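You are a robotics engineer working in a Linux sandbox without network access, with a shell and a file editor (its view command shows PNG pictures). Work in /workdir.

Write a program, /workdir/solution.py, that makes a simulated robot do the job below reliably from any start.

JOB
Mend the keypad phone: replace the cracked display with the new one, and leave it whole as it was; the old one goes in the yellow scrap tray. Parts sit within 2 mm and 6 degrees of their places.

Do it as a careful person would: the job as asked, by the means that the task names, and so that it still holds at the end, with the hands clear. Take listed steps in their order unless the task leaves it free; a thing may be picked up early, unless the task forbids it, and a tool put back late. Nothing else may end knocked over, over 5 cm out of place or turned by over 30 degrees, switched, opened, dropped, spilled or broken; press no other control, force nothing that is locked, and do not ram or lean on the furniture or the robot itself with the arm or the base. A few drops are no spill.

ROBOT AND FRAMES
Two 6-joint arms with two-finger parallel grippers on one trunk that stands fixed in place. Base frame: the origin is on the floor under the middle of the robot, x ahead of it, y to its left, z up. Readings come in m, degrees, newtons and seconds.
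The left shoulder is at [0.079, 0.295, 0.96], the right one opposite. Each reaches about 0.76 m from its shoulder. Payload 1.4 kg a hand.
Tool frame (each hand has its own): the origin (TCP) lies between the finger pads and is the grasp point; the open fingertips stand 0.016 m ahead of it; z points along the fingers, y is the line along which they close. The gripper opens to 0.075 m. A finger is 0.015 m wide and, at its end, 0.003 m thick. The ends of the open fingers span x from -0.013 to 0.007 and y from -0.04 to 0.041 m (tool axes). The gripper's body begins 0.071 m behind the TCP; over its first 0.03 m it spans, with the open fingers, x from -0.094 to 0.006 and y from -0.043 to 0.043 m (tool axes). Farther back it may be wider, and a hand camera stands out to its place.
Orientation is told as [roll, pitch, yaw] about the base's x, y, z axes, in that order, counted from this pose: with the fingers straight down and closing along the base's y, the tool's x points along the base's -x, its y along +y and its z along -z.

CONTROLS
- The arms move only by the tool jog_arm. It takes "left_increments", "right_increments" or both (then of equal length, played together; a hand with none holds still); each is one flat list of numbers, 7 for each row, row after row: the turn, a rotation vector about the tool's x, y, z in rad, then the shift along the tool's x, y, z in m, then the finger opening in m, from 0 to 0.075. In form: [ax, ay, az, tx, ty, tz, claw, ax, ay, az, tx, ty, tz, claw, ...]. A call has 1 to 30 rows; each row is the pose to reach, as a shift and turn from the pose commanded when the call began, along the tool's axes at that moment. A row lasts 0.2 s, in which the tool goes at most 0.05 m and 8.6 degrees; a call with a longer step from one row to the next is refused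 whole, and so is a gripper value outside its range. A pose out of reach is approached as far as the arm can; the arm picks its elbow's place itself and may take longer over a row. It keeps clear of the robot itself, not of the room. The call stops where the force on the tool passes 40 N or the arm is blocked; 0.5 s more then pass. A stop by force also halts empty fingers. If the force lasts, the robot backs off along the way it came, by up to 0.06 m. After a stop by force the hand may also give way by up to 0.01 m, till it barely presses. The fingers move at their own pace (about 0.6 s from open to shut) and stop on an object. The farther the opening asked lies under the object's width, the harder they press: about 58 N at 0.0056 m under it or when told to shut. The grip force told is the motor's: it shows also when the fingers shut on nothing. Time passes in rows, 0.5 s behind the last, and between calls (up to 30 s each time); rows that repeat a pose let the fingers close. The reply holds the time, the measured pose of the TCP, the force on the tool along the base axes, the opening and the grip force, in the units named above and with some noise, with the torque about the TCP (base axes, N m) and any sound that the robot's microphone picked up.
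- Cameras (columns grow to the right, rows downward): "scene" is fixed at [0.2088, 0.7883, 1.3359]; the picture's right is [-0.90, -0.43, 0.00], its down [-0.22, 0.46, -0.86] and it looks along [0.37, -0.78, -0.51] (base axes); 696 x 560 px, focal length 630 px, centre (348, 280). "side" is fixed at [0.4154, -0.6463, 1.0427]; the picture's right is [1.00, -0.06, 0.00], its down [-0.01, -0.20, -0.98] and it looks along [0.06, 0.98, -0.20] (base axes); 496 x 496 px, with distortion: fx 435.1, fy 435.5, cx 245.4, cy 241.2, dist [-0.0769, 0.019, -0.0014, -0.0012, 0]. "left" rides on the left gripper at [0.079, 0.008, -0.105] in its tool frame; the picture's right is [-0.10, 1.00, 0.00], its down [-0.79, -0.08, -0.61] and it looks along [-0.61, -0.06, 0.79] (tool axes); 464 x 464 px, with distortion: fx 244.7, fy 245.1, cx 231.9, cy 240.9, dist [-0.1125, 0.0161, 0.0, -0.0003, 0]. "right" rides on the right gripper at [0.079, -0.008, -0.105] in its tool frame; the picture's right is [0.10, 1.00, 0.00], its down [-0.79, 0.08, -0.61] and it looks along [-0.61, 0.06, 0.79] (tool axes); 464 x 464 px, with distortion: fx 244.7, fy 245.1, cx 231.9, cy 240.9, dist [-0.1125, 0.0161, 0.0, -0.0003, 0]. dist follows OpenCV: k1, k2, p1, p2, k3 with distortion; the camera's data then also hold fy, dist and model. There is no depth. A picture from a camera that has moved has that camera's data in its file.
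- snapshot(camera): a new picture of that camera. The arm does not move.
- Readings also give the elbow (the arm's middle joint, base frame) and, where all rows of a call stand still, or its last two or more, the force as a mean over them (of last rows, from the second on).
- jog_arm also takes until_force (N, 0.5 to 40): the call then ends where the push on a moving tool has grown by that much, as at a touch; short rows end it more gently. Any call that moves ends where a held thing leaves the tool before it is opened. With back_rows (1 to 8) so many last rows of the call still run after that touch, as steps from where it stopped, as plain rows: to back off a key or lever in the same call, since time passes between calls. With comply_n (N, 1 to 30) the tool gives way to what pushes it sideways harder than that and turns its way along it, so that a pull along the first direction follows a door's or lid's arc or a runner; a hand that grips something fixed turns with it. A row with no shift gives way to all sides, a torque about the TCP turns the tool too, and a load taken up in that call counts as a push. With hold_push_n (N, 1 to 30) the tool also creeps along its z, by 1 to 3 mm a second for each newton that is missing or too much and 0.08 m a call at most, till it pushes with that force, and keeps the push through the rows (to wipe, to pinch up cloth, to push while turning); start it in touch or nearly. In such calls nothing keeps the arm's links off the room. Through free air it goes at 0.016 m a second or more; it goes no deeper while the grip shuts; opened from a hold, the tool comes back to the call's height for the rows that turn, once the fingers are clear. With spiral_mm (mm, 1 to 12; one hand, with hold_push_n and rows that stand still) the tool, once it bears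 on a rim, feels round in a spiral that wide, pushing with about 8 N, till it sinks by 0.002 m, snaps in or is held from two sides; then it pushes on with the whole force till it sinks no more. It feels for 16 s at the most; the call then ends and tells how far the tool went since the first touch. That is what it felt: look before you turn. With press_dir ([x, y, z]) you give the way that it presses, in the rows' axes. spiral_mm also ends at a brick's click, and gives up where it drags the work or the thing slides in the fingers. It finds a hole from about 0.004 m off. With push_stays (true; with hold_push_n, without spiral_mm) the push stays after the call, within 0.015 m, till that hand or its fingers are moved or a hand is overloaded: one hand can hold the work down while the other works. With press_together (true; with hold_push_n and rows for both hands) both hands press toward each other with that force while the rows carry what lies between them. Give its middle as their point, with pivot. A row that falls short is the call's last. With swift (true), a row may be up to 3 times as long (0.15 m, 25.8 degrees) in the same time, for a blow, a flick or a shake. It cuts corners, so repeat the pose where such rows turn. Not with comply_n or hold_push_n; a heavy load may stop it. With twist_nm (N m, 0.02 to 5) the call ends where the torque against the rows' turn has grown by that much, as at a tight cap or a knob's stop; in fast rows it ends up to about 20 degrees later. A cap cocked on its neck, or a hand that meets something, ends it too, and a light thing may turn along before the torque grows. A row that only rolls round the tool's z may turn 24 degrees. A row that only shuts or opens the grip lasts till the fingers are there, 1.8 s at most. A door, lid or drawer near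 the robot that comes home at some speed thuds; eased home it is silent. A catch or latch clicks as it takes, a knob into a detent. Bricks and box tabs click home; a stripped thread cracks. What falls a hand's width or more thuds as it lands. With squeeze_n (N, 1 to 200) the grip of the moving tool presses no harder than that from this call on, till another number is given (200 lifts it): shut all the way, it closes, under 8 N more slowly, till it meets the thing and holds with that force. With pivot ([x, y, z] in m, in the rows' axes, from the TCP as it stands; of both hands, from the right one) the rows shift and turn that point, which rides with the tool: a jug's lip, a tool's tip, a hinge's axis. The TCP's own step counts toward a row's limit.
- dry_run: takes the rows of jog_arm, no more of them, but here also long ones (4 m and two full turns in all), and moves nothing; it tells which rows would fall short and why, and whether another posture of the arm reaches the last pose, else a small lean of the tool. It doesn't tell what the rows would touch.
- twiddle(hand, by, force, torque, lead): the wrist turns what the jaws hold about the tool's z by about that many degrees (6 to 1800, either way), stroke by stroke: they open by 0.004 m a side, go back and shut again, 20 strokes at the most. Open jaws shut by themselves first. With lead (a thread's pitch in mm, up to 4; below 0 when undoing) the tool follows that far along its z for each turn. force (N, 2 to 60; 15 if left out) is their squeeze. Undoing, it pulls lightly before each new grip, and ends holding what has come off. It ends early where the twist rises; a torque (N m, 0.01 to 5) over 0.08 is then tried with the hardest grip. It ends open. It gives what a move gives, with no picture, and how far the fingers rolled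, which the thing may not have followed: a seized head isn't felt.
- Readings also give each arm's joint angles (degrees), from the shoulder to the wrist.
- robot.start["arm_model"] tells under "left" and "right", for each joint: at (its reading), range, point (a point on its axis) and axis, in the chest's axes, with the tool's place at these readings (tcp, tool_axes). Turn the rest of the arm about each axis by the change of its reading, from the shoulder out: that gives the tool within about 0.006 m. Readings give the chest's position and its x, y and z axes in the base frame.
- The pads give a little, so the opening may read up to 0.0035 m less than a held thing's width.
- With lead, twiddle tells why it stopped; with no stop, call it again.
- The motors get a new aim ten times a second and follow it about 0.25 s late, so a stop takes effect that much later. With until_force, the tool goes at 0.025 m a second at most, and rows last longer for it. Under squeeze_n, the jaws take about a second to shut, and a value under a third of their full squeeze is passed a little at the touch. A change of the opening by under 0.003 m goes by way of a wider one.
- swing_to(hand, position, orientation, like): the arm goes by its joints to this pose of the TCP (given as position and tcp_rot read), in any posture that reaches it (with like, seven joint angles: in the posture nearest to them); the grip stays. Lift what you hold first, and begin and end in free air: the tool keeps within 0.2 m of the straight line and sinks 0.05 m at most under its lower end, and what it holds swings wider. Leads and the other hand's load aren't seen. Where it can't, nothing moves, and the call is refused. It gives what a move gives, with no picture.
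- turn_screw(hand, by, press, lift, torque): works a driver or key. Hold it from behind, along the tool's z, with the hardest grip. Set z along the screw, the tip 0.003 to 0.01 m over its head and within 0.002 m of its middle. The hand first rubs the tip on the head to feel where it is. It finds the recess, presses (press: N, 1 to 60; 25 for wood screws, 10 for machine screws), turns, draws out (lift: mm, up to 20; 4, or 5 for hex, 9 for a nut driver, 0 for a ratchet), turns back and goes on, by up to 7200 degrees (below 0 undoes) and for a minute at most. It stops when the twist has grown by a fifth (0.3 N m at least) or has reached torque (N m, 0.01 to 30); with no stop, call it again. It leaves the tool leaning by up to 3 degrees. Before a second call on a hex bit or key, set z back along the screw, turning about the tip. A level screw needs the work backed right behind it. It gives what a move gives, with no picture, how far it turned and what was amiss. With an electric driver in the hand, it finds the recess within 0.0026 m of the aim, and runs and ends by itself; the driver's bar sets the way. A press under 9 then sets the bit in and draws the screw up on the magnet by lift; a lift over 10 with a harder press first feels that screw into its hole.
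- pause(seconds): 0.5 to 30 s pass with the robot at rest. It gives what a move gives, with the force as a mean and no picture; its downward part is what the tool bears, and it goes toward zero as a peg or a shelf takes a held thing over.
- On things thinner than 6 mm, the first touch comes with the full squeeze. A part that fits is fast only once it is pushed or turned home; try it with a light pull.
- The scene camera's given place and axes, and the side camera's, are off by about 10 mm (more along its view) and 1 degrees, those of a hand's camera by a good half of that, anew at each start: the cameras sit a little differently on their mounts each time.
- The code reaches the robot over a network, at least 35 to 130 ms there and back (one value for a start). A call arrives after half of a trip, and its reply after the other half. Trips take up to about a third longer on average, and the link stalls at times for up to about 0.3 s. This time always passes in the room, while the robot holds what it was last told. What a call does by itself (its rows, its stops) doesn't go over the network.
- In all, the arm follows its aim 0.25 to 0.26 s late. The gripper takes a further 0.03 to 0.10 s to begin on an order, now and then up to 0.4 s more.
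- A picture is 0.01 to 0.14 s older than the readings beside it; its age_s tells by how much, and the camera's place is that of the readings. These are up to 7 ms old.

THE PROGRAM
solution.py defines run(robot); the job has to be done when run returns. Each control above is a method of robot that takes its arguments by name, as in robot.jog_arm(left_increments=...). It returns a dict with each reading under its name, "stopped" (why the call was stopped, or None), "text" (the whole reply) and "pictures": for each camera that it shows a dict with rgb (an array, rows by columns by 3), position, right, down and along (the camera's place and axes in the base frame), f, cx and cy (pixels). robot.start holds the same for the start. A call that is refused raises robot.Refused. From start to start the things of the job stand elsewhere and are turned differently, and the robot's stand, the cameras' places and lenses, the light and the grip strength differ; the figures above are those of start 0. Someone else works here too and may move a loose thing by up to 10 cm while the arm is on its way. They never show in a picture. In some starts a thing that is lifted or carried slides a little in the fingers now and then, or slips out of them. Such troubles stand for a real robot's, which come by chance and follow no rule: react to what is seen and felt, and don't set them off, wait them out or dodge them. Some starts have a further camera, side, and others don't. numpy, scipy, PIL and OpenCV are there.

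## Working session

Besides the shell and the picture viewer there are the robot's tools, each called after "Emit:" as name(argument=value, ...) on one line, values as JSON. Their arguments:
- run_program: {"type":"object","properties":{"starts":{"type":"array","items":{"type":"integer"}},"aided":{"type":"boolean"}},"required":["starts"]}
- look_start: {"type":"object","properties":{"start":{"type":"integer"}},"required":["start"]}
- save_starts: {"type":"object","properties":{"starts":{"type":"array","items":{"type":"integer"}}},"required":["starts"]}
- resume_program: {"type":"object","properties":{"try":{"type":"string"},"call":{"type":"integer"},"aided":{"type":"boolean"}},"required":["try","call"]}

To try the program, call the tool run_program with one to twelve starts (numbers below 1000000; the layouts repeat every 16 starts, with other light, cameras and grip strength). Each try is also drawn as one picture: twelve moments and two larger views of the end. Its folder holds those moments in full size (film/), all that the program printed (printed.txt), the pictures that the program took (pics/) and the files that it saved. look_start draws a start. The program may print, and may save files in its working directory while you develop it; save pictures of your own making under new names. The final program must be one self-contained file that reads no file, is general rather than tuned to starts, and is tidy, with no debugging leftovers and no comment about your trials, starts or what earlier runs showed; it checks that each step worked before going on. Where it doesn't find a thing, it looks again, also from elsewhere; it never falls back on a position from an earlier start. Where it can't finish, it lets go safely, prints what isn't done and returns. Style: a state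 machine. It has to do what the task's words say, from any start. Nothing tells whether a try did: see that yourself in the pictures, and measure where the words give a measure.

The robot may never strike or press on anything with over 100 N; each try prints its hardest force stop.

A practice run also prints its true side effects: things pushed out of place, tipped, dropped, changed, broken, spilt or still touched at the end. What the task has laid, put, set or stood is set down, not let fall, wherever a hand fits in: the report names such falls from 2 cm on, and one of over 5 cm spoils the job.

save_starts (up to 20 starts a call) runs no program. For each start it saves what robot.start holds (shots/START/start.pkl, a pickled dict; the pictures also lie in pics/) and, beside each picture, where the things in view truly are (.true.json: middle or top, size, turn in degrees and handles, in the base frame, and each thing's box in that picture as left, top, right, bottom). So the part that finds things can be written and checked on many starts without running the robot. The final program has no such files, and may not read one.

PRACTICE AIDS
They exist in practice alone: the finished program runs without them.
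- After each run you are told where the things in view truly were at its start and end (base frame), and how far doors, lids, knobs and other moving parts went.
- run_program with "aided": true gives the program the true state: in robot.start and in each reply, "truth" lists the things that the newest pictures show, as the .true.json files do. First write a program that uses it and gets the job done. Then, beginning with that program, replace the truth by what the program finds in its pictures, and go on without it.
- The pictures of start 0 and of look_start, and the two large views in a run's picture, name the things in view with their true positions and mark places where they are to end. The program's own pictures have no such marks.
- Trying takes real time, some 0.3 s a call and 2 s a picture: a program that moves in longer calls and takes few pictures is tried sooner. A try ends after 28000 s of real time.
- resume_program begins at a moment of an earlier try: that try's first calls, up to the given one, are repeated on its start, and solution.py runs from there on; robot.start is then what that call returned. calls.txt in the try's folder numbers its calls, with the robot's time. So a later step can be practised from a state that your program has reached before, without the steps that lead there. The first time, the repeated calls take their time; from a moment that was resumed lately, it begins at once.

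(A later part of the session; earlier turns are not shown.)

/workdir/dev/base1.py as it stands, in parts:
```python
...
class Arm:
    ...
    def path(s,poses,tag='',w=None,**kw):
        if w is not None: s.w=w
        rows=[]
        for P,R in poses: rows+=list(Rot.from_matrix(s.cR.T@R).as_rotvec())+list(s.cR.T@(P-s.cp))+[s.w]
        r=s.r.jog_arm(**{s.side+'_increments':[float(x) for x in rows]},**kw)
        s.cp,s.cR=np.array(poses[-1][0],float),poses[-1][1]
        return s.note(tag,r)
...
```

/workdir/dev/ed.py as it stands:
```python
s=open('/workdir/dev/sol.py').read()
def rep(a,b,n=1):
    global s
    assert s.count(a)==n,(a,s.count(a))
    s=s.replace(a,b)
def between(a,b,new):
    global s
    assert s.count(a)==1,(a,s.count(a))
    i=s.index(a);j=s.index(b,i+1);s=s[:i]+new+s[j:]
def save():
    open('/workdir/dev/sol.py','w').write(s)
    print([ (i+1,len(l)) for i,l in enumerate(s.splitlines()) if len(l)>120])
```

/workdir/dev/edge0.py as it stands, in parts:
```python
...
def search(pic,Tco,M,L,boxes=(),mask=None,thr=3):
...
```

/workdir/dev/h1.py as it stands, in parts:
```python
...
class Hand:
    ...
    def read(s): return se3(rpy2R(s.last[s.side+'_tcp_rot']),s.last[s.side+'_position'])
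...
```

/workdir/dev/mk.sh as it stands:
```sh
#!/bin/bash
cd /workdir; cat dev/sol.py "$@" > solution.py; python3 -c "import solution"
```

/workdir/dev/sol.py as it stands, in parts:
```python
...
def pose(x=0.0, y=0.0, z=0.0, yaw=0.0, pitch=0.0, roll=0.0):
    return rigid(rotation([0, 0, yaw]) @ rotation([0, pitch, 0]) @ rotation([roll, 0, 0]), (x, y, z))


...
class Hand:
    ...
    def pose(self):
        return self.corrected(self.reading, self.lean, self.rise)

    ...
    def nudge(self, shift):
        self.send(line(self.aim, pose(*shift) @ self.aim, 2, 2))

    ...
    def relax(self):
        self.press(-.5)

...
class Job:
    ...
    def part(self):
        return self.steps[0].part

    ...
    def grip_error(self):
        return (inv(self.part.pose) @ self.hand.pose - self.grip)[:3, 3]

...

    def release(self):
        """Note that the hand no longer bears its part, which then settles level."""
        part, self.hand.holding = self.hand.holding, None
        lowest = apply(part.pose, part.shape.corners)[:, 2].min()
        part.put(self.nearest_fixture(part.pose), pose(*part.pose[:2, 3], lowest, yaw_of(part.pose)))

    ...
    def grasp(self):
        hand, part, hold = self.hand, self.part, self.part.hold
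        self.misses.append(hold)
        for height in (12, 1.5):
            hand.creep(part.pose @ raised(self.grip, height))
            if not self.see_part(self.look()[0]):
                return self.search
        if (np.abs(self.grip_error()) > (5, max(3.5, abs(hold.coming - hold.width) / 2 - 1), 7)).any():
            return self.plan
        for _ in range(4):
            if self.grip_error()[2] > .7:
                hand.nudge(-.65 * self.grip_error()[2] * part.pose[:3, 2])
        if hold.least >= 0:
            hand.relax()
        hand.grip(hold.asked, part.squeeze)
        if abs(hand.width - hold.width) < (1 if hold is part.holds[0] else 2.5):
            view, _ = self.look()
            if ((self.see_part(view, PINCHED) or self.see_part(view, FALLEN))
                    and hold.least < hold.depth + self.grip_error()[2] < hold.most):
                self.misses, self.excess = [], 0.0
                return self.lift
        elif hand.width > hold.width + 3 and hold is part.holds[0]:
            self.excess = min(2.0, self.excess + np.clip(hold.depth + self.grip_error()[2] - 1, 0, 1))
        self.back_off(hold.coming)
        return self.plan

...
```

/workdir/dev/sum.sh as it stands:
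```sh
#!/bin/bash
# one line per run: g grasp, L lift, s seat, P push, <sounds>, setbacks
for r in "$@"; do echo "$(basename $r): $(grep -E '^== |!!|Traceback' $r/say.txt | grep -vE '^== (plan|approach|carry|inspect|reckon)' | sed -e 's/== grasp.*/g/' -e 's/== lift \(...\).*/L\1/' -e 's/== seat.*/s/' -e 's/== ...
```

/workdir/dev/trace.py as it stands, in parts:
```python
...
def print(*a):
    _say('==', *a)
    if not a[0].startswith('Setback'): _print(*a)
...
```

Emit:
run_program(starts=[223,224,225,226,227,228,229,230,231,232,233,234])

```text
start 223: the program ran to its end; ended at 305 s after 201 calls; force stops 0; side effects: none; picture: runs/054_start223/film.png
truly, at the start (base frame, m): rubber keypad middle [0.368, 0.1, 0.78], turned -90.0 degrees; new display middle [0.27, -0.03, 0.756], turned -61.0 degrees; steel display frame middle [0.39, 0.1, 0.777], turned -90.0 degrees; red front cover middle [0.39, 0.1, 0.777], turned -90.0 degrees; cracked display middle [0.416, 0.1, 0.777], turned -90.0 degrees; yellow scrap tray top [0.447, -0.047, 0.744], turned -107.0 degrees; green spares mat middle [0.27, -0.03, 0.747], turned -61.0 degrees; yellow scrap tray middle [0.447, -0.047, 0.754], turned -107.0 degrees; green ribbed mat middle [0.412, 0.331, 0.749], turned -88.0 degrees; keypad phone leaflet middle [0.649, 0.016, 0.873], turned -85.0 degrees
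truly, at the end (base frame, m): rubber keypad middle [0.368, 0.1, 0.78], turned -90.0 degrees; new display middle [0.416, 0.1, 0.777], turned -90.0 degrees; steel display frame middle [0.39, 0.1, 0.777], turned -90.0 degrees; red front cover middle [0.39, 0.1, 0.777], turned -90.0 degrees; cracked display middle [0.439, -0.037, 0.746], turned -133.0 degrees; yellow scrap tray top [0.447, -0.047, 0.744], turned -107.0 degrees; green ribbed mat middle [0.412, 0.331, 0.749], turned -88.0 degrees; green spares mat middle [0.27, -0.03, 0.747], turned -61.0 degrees; yellow scrap tray middle [0.447, -0.047, 0.754], turned -107.0 degrees

start 224: the program ran to its end; ended at 706 s after 378 calls; force stops 0; side effects: none; picture: runs/054_start224/film.png
truly, at the start (base frame, m): rubber keypad middle [0.518, 0.2, 0.78], turned -90.0 degrees; new display middle [0.448, -0.02, 0.756], turned -63.0 degrees; steel display frame middle [0.54, 0.2, 0.777], turned -90.0 degrees; red front cover middle [0.54, 0.2, 0.777], turned -90.0 degrees; cracked display middle [0.566, 0.2, 0.777], turned -90.0 degrees; yellow scrap tray top [0.586, -0.029, 0.744], turned -81.0 degrees; green spares mat middle [0.448, -0.02, 0.747], turned -63.0 degrees; green ribbed mat middle [0.548, 0.462, 0.749], turned -89.0 degrees; yellow scrap tray middle [0.586, -0.029, 0.754], turned -81.0 degrees
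truly, at the end (base frame, m): rubber keypad middle [0.518, 0.2, 0.78], turned -90.0 degrees; new display middle [0.566, 0.2, 0.777], turned -90.0 degrees; steel display frame middle [0.54, 0.2, 0.777], turned -90.0 degrees; red front cover middle [0.54, 0.2, 0.777], turned -90.0 degrees; cracked display middle [0.578, -0.035, 0.746], turned -61.0 degrees; yellow scrap tray top [0.586, -0.029, 0.744], turned -81.0 degrees; green ribbed mat middle [0.548, 0.462, 0.749], turned -89.0 degrees; green spares mat middle [0.448, -0.019, 0.747], turned -64.0 degrees

start 225: the program ran to its end; ended at 246 s after 163 calls; force stops 0; side effects: none; picture: runs/054_start225/film.png
truly, at the start (base frame, m): rubber keypad middle [0.468, 0.2, 0.78], turned -90.0 degrees; new display middle [0.38, 0.077, 0.756], turned -109.0 degrees; steel display frame middle [0.49, 0.2, 0.777], turned -90.0 degrees; red front cover middle [0.49, 0.2, 0.777], turned -90.0 degrees; cracked display middle [0.516, 0.2, 0.777], turned -90.0 degrees; yellow scrap tray top [0.542, 0.03, 0.744], turned -105.0 degrees; green spares mat middle [0.38, 0.077, 0.747], turned -109.0 degrees; green ribbed mat middle [0.435, 0.454, 0.749], turned -104.0 degrees; yellow scrap tray middle [0.542, 0.03, 0.754], turned -105.0 degrees
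truly, at the end (base frame, m): rubber keypad middle [0.468, 0.2, 0.78], turned -90.0 degrees; new display middle [0.516, 0.2, 0.777], turned -90.0 degrees; steel display frame middle [0.49, 0.2, 0.777], turned -90.0 degrees; red front cover middle [0.49, 0.2, 0.777], turned -90.0 degrees; cracked display middle [0.534, 0.035, 0.746], turned -121.0 degrees; yellow scrap tray top [0.542, 0.03, 0.744], turned -105.0 degrees; green ribbed mat middle [0.435, 0.454, 0.749], turned -104.0 degrees; green spares mat middle [0.38, 0.077, 0.747], turned -109.0 degrees

start 226: the program ran to its end; ended at 253 s after 156 calls; force stops 0; side effects: none; picture: runs/054_start226/film.png
truly, at the start (base frame, m): rubber keypad middle [0.368, 0.1, 0.78], turned -90.0 degrees; new display middle [0.263, -0.047, 0.756], turned -112.0 degrees; steel display frame middle [0.39, 0.1, 0.777], turned -90.0 degrees; red front cover middle [0.39, 0.1, 0.777], turned -90.0 degrees; cracked display middle [0.416, 0.1, 0.777], turned -90.0 degrees; yellow scrap tray top [0.44, -0.085, 0.744], turned -89.0 degrees; green spares mat middle [0.263, -0.047, 0.747], turned -112.0 degrees; green ribbed mat middle [0.352, 0.355, 0.749], turned -115.0 degrees; yellow scrap tray middle [0.44, -0.085, 0.754], turned -89.0 degrees; keypad phone leaflet middle [0.682, 0.116, 0.873], turned -87.0 degrees
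truly, at the end (base frame, m): rubber keypad middle [0.368, 0.1, 0.78], turned -90.0 degrees; new display middle [0.416, 0.1, 0.777], turned -90.0 degrees; steel display frame middle [0.39, 0.1, 0.777], turned -90.0 degrees; red front cover middle [0.39, 0.1, 0.777], turned -90.0 degrees; cracked display middle [0.436, -0.08, 0.746], turned -139.0 degrees; yellow scrap tray top [0.44, -0.085, 0.744], turned -89.0 degrees; green ribbed mat middle [0.352, 0.355, 0.749], turned -115.0 degrees; green spares mat middle [0.263, -0.047, 0.747], turned -112.0 degrees; yellow scrap tray middle [0.44, -0.085, 0.754], turned -89.0 degrees

start 227: the program ran to its end; ended at 242 s after 156 calls; force stops 0; side effects: none; picture: runs/054_start227/film.png
truly, at the start (base frame, m): rubber keypad middle [0.418, 0.2, 0.78], turned -90.0 degrees; new display middle [0.35, -0.022, 0.756], turned -69.0 degrees; steel display frame middle [0.44, 0.2, 0.777], turned -90.0 degrees; red front cover middle [0.44, 0.2, 0.777], turned -90.0 degrees; cracked display middle [0.466, 0.2, 0.777], turned -90.0 degrees; yellow scrap tray top [0.492, -0.028, 0.744], turned -109.0 degrees; green spares mat middle [0.35, -0.022, 0.747], turned -69.0 degrees; green ribbed mat middle [0.383, 0.407, 0.749], turned -78.0 degrees; yellow scrap tray middle [0.492, -0.028, 0.754], turned -109.0 degrees
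truly, at the end (base frame, m): rubber keypad middle [0.418, 0.2, 0.78], turned -90.0 degrees; new display middle [0.466, 0.2, 0.777], turned -90.0 degrees; steel display frame middle [0.44, 0.2, 0.777], turned -90.0 degrees; red front cover middle [0.44, 0.2, 0.777], turned -90.0 degrees; cracked display middle [0.483, -0.018, 0.746], turned -130.0 degrees; yellow scrap tray top [0.492, -0.028, 0.744], turned -109.0 degrees; green ribbed mat middle [0.383, 0.407, 0.749], turned -78.0 degrees; green spares mat middle [0.35, -0.022, 0.747], turned -69.0 degrees; yellow scrap tray middle [0.492, -0.028, 0.754], turned -109.0 degrees

start 228: the program ran to its end; ended at 270 s after 160 calls; force stops 0; side effects: none; picture: runs/054_start228/film.png
truly, at the start (base frame, m): rubber keypad middle [0.468, 0.05, 0.78], turned -90.0 degrees; new display middle [0.405, -0.108, 0.756], turned -91.0 degrees; red front cover middle [0.49, 0.05, 0.777], turned -90.0 degrees; cracked display middle [0.516, 0.05, 0.777], turned -90.0 degrees; yellow scrap tray top [0.525, -0.113, 0.744], turned -90.0 degrees; green ribbed mat middle [0.434, 0.28, 0.749], turned -115.0 degrees; green spares mat middle [0.405, -0.108, 0.747], turned -91.0 degrees; yellow scrap tray middle [0.525, -0.113, 0.754], turned -90.0 degrees
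truly, at the end (base frame, m): rubber keypad middle [0.468, 0.05, 0.78], turned -90.0 degrees; new display middle [0.516, 0.05, 0.777], turned -90.0 degrees; steel display frame middle [0.49, 0.05, 0.777], turned -90.0 degrees; red front cover middle [0.49, 0.05, 0.777], turned -90.0 degrees; cracked display middle [0.519, -0.105, 0.746], turned -135.0 degrees; yellow scrap tray top [0.524, -0.11, 0.744], turned -90.0 degrees; green ribbed mat middle [0.434, 0.28, 0.749], turned -115.0 degrees; green spares mat middle [0.405, -0.108, 0.747], turned -91.0 degrees; yellow scrap tray middle [0.524, -0.11, 0.754], turned -90.0 degrees

start 229: the program ran to its end; ended at 651 s after 388 calls; force stops 0; side effects: none; picture: runs/054_start229/film.png
truly, at the start (base frame, m): rubber keypad middle [0.468, 0.1, 0.78], turned -90.0 degrees; new display middle [0.391, -0.06, 0.756], turned -81.0 degrees; steel display frame middle [0.49, 0.1, 0.777], turned -90.0 degrees; red front cover middle [0.49, 0.1, 0.777], turned -90.0 degrees; cracked display middle [0.516, 0.1, 0.777], turned -90.0 degrees; yellow scrap tray top [0.594, -0.132, 0.744], turned -73.0 degrees; green spares mat middle [0.391, -0.06, 0.747], turned -81.0 degrees; yellow scrap tray middle [0.594, -0.132, 0.754], turned -73.0 degrees; green ribbed mat middle [0.548, 0.363, 0.749], turned -104.0 degrees
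truly, at the end (base frame, m): rubber keypad middle [0.468, 0.1, 0.78], turned -90.0 degrees; new display middle [0.516, 0.1, 0.777], turned -90.0 degrees; steel display frame middle [0.49, 0.1, 0.777], turned -90.0 degrees; red front cover middle [0.49, 0.1, 0.777], turned -90.0 degrees; cracked display middle [0.582, -0.138, 0.746], turned -70.0 degrees; yellow scrap tray top [0.594, -0.132, 0.744], turned -73.0 degrees; green ribbed mat middle [0.548, 0.363, 0.749], turned -104.0 degrees; green spares mat middle [0.391, -0.06, 0.747], turned -81.0 degrees; yellow scrap tray middle [0.594, -0.132, 0.754], turned -73.0 degrees

start 230: the program ran to its end; ended at 288 s after 183 calls; force stops 0; side effects: none; picture: runs/054_start230/film.png
truly, at the start (base frame, m): rubber keypad middle [0.418, 0.2, 0.78], turned -90.0 degrees; new display middle [0.379, 0.06, 0.756], turned -56.0 degrees; steel display frame middle [0.44, 0.2, 0.777], turned -90.0 degrees; red front cover middle [0.44, 0.2, 0.777], turned -90.0 degrees; cracked display middle [0.466, 0.2, 0.777], turned -90.0 degrees; yellow scrap tray top [0.522, 0.074, 0.744], turned -92.0 degrees; green spares mat middle [0.379, 0.06, 0.747], turned -56.0 degrees; green ribbed mat middle [0.408, 0.418, 0.749], turned -67.0 degrees; yellow scrap tray middle [0.522, 0.074, 0.754], turned -92.0 degrees
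truly, at the end (base frame, m): rubber keypad middle [0.418, 0.2, 0.78], turned -90.0 degrees; new display middle [0.466, 0.2, 0.777], turned -90.0 degrees; steel display frame middle [0.44, 0.2, 0.777], turned -90.0 degrees; red front cover middle [0.44, 0.2, 0.777], turned -90.0 degrees; cracked display middle [0.512, 0.078, 0.746], turned -117.0 degrees; yellow scrap tray top [0.522, 0.074, 0.744], turned -92.0 degrees; green ribbed mat middle [0.408, 0.418, 0.749], turned -67.0 degrees; green spares mat middle [0.379, 0.06, 0.747], turned -56.0 degrees; yellow scrap tray middle [0.522, 0.074, 0.754], turned -92.0 degrees

start 231: the program ran to its end; ended at 430 s after 256 calls; force stops 0; side effects: none; picture: runs/054_start231/film.png
truly, at the start (base frame, m): rubber keypad middle [0.418, 0.15, 0.78], turned -90.0 degrees; new display middle [0.377, -0.047, 0.756], turned -90.0 degrees; steel display frame middle [0.44, 0.15, 0.777], turned -90.0 degrees; red front cover middle [0.44, 0.15, 0.777], turned -90.0 degrees; cracked display middle [0.466, 0.15, 0.777], turned -90.0 degrees; yellow scrap tray top [0.521, -0.023, 0.744], turned -80.0 degrees; green spares mat middle [0.377, -0.047, 0.747], turned -90.0 degrees; green ribbed mat middle [0.375, 0.364, 0.749], turned -77.0 degrees; yellow scrap tray middle [0.521, -0.023, 0.754], turned -80.0 degrees
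truly, at the end (base frame, m): rubber keypad middle [0.418, 0.15, 0.78], turned -90.0 degrees; new display middle [0.466, 0.15, 0.777], turned -90.0 degrees; steel display frame middle [0.44, 0.15, 0.777], turned -90.0 degrees; red front cover middle [0.44, 0.15, 0.777], turned -90.0 degrees; cracked display middle [0.514, -0.017, 0.746], turned -124.0 degrees; yellow scrap tray top [0.52, -0.023, 0.744], turned -80.0 degrees; green ribbed mat middle [0.375, 0.364, 0.749], turned -77.0 degrees; green spares mat middle [0.376, -0.047, 0.747], turned -90.0 degrees; yellow scrap tray middle [0.52, -0.023, 0.754], turned -80.0 degrees

start 232: the program ran to its end; ended at 264 s after 162 calls; force stops 0; side effects: none; picture: runs/054_start232/film.png
truly, at the start (base frame, m): rubber keypad middle [0.368, 0.2, 0.78], turned -90.0 degrees; new display middle [0.319, 0.058, 0.756], turned -64.0 degrees; red front cover middle [0.39, 0.2, 0.777], turned -90.0 degrees; cracked display middle [0.416, 0.2, 0.777], turned -90.0 degrees; yellow scrap tray top [0.497, -0.021, 0.744], turned -97.0 degrees; green spares mat middle [0.319, 0.058, 0.747], turned -64.0 degrees; yellow scrap tray middle [0.497, -0.021, 0.754], turned -97.0 degrees; green ribbed mat middle [0.453, 0.46, 0.749], turned -104.0 degrees; keypad phone leaflet middle [0.695, 0.285, 0.873], turned -92.0 degrees
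truly, at the end (base frame, m): rubber keypad middle [0.368, 0.2, 0.78], turned -90.0 degrees; new display middle [0.416, 0.2, 0.777], turned -90.0 degrees; steel display frame middle [0.39, 0.2, 0.777], turned -90.0 degrees; red front cover middle [0.39, 0.2, 0.777], turned -90.0 degrees; cracked display middle [0.488, -0.014, 0.746], turned -128.0 degrees; yellow scrap tray top [0.497, -0.021, 0.744], turned -97.0 degrees; green ribbed mat middle [0.453, 0.46, 0.749], turned -104.0 degrees; green spares mat middle [0.319, 0.058, 0.747], turned -64.0 degrees; yellow scrap tray middle [0.497, -0.021, 0.754], turned -97.0 degrees; keypad phone leaflet middle [0.695, 0.285, 0.873], turned -92.0 degrees

start 233: the program ran to its end; ended at 388 s after 201 calls; force stops 0; side effects: none; picture: runs/054_start233/film.png
truly, at the start (base frame, m): rubber keypad middle [0.468, 0.15, 0.78], turned -90.0 degrees; new display middle [0.36, 0.006, 0.756], turned -118.0 degrees; steel display frame middle [0.49, 0.15, 0.777], turned -90.0 degrees; red front cover middle [0.49, 0.15, 0.777], turned -90.0 degrees; cracked display middle [0.516, 0.15, 0.777], turned -90.0 degrees; yellow scrap tray top [0.574, -0.079, 0.744], turned -105.0 degrees; green spares mat middle [0.36, 0.006, 0.747], turned -118.0 degrees; green ribbed mat middle [0.429, 0.339, 0.749], turned -75.0 degrees; yellow scrap tray middle [0.574, -0.079, 0.754], turned -105.0 degrees
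truly, at the end (base frame, m): rubber keypad middle [0.468, 0.15, 0.78], turned -90.0 degrees; new display middle [0.516, 0.15, 0.777], turned -90.0 degrees; steel display frame middle [0.49, 0.15, 0.777], turned -90.0 degrees; red front cover middle [0.49, 0.15, 0.777], turned -90.0 degrees; cracked display middle [0.567, -0.073, 0.746], turned -126.0 degrees; yellow scrap tray top [0.571, -0.082, 0.744], turned -104.0 degrees; green ribbed mat middle [0.429, 0.339, 0.749], turned -75.0 degrees; green spares mat middle [0.36, 0.006, 0.747], turned -118.0 degrees; yellow scrap tray middle [0.571, -0.082, 0.754], turned -104.0 degrees

start 234: the program ran to its end; ended at 456 s after 303 calls; force stops 0; side effects: none; picture: runs/054_start234/film.png
truly, at the start (base frame, m): rubber keypad middle [0.468, 0.15, 0.78], turned -90.0 degrees; new display middle [0.366, -0.017, 0.756], turned -95.0 degrees; red front cover middle [0.49, 0.15, 0.777], turned -90.0 degrees; cracked display middle [0.516, 0.15, 0.777], turned -90.0 degrees; yellow scrap tray top [0.548, -0.028, 0.744], turned -89.0 degrees; green spares mat middle [0.366, -0.017, 0.747], turned -95.0 degrees; green ribbed mat middle [0.467, 0.365, 0.749], turned -114.0 degrees; yellow scrap tray middle [0.548, -0.028, 0.754], turned -89.0 degrees
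truly, at the end (base frame, m): rubber keypad middle [0.468, 0.15, 0.78], turned -90.0 degrees; new display middle [0.516, 0.15, 0.777], turned -90.0 degrees; steel display frame middle [0.49, 0.15, 0.777], turned -90.0 degrees; red front cover middle [0.49, 0.15, 0.777], turned -90.0 degrees; cracked display middle [0.538, -0.021, 0.746], turned -126.0 degrees; yellow scrap tray top [0.547, -0.028, 0.744], turned -89.0 degrees; green ribbed mat middle [0.467, 0.365, 0.749], turned -114.0 degrees; green spares mat middle [0.366, -0.017, 0.747], turned -95.0 degrees
```

```bash
cd /workdir; dev/sum.sh runs/054* | cut -c1-500
```

```text
054_start223:  g Lcov <pop> d | g Ldis <pop> d | g Lcra <pop> d | g Lnew s P g g Lnew s P <snap> | g Ldis s P <snap> | g Lcov s P <snap> | END 
054_start224:  g Lcov <pop> d | g Ldis <pop> {LOST} SEARCH {FOUND  phone [13, 58, 7, -21, 1, -1]} {fetch_keypad display frame} {ALT} g g Lkey d | g Ldis d | g <pop> Lcra d g Lcra d | g g g Lnew s P <snap> | g Ldis s P g <snap> Ldis <pop> s P <snap> | g Lkey s P g Lkey s P | g Lcov s P <snap> | END 
054_start225:  g Lcov <pop> d | g Ldis <pop> d | g Lcra <pop> d | g Lnew s P <snap> | g Ldis s P <snap> | g Lcov s P <snap> | END 
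054_start226:  g Lcov <pop> d | g Ldis <pop> d | g <pop> Lcra d | g Lnew s P <snap> | g Ldis s P <snap> | g Lcov s P <snap> | END 
054_start227:  g Lcov <pop> d | g Ldis <pop> d | g Lcra <pop> d | g Lnew s P <snap> | g Ldis s P <snap> | g Lcov s P <snap> | END 
054_start228:  g Lcov <pop> d | g Ldis <pop> d | g Lcra <pop> d | g Lnew s P <snap> | g Ldis s P <snap> | g Lcov s P <snap> | END 
054_start229:  g Lcov <pop> d | g g g g g g Ldis <pop> d | g g <pop> Lcra d g Lcra d | g Lnew s P <snap> <pop> g g Lnew s P g Lnew s P g Lnew s P <snap> | g Ldis s P <snap> | g Lcov s P <snap> | END 
054_start230:  g Lcov <pop> d | g g Ldis <pop> d | g <pop> Lcra d | g Lnew s P <snap> | g g Ldis s P <snap> | g Lcov s P <snap> | END 
054_start231:  g Lcov <pop> d | g Ldis <pop> d | g Lcra <pop> d | g g SEARCH {FOUND  spares [-2, 12, 15, -31, 1, 0]} g {ALT} g Lnew d g Lnew s P <snap> | g Ldis s P {the display frame catches on its way down.} s P <snap> | g Lcov s P <snap> | END 
054_start232:  g Lcov <pop> d | g Ldis <pop> d | g <pop> Lcra d | g Lnew s P <snap> | g Ldis s P <snap> | g Lcov s P <snap> | END 
054_start233:  g Lcov <pop> d | g Ldis <pop> d | g <pop> g <snap> Lcra <pop> d g Lcra d | g Lnew s P <snap> | g Ldis s P <snap> | g Lcov s P <snap> | END 
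054_start234:  g Lcov <pop> d | g <pop> g g Ldis d | g <pop> Lcra d | g Lnew s P <snap> | g Ldis s P <snap> | g Lcov s P <pop, snap> g Lcov <pop> d | g <snap> <pop> g <snap> g Ldis <pop> s P <snap> | g Lcov s P <snap> | END 
```

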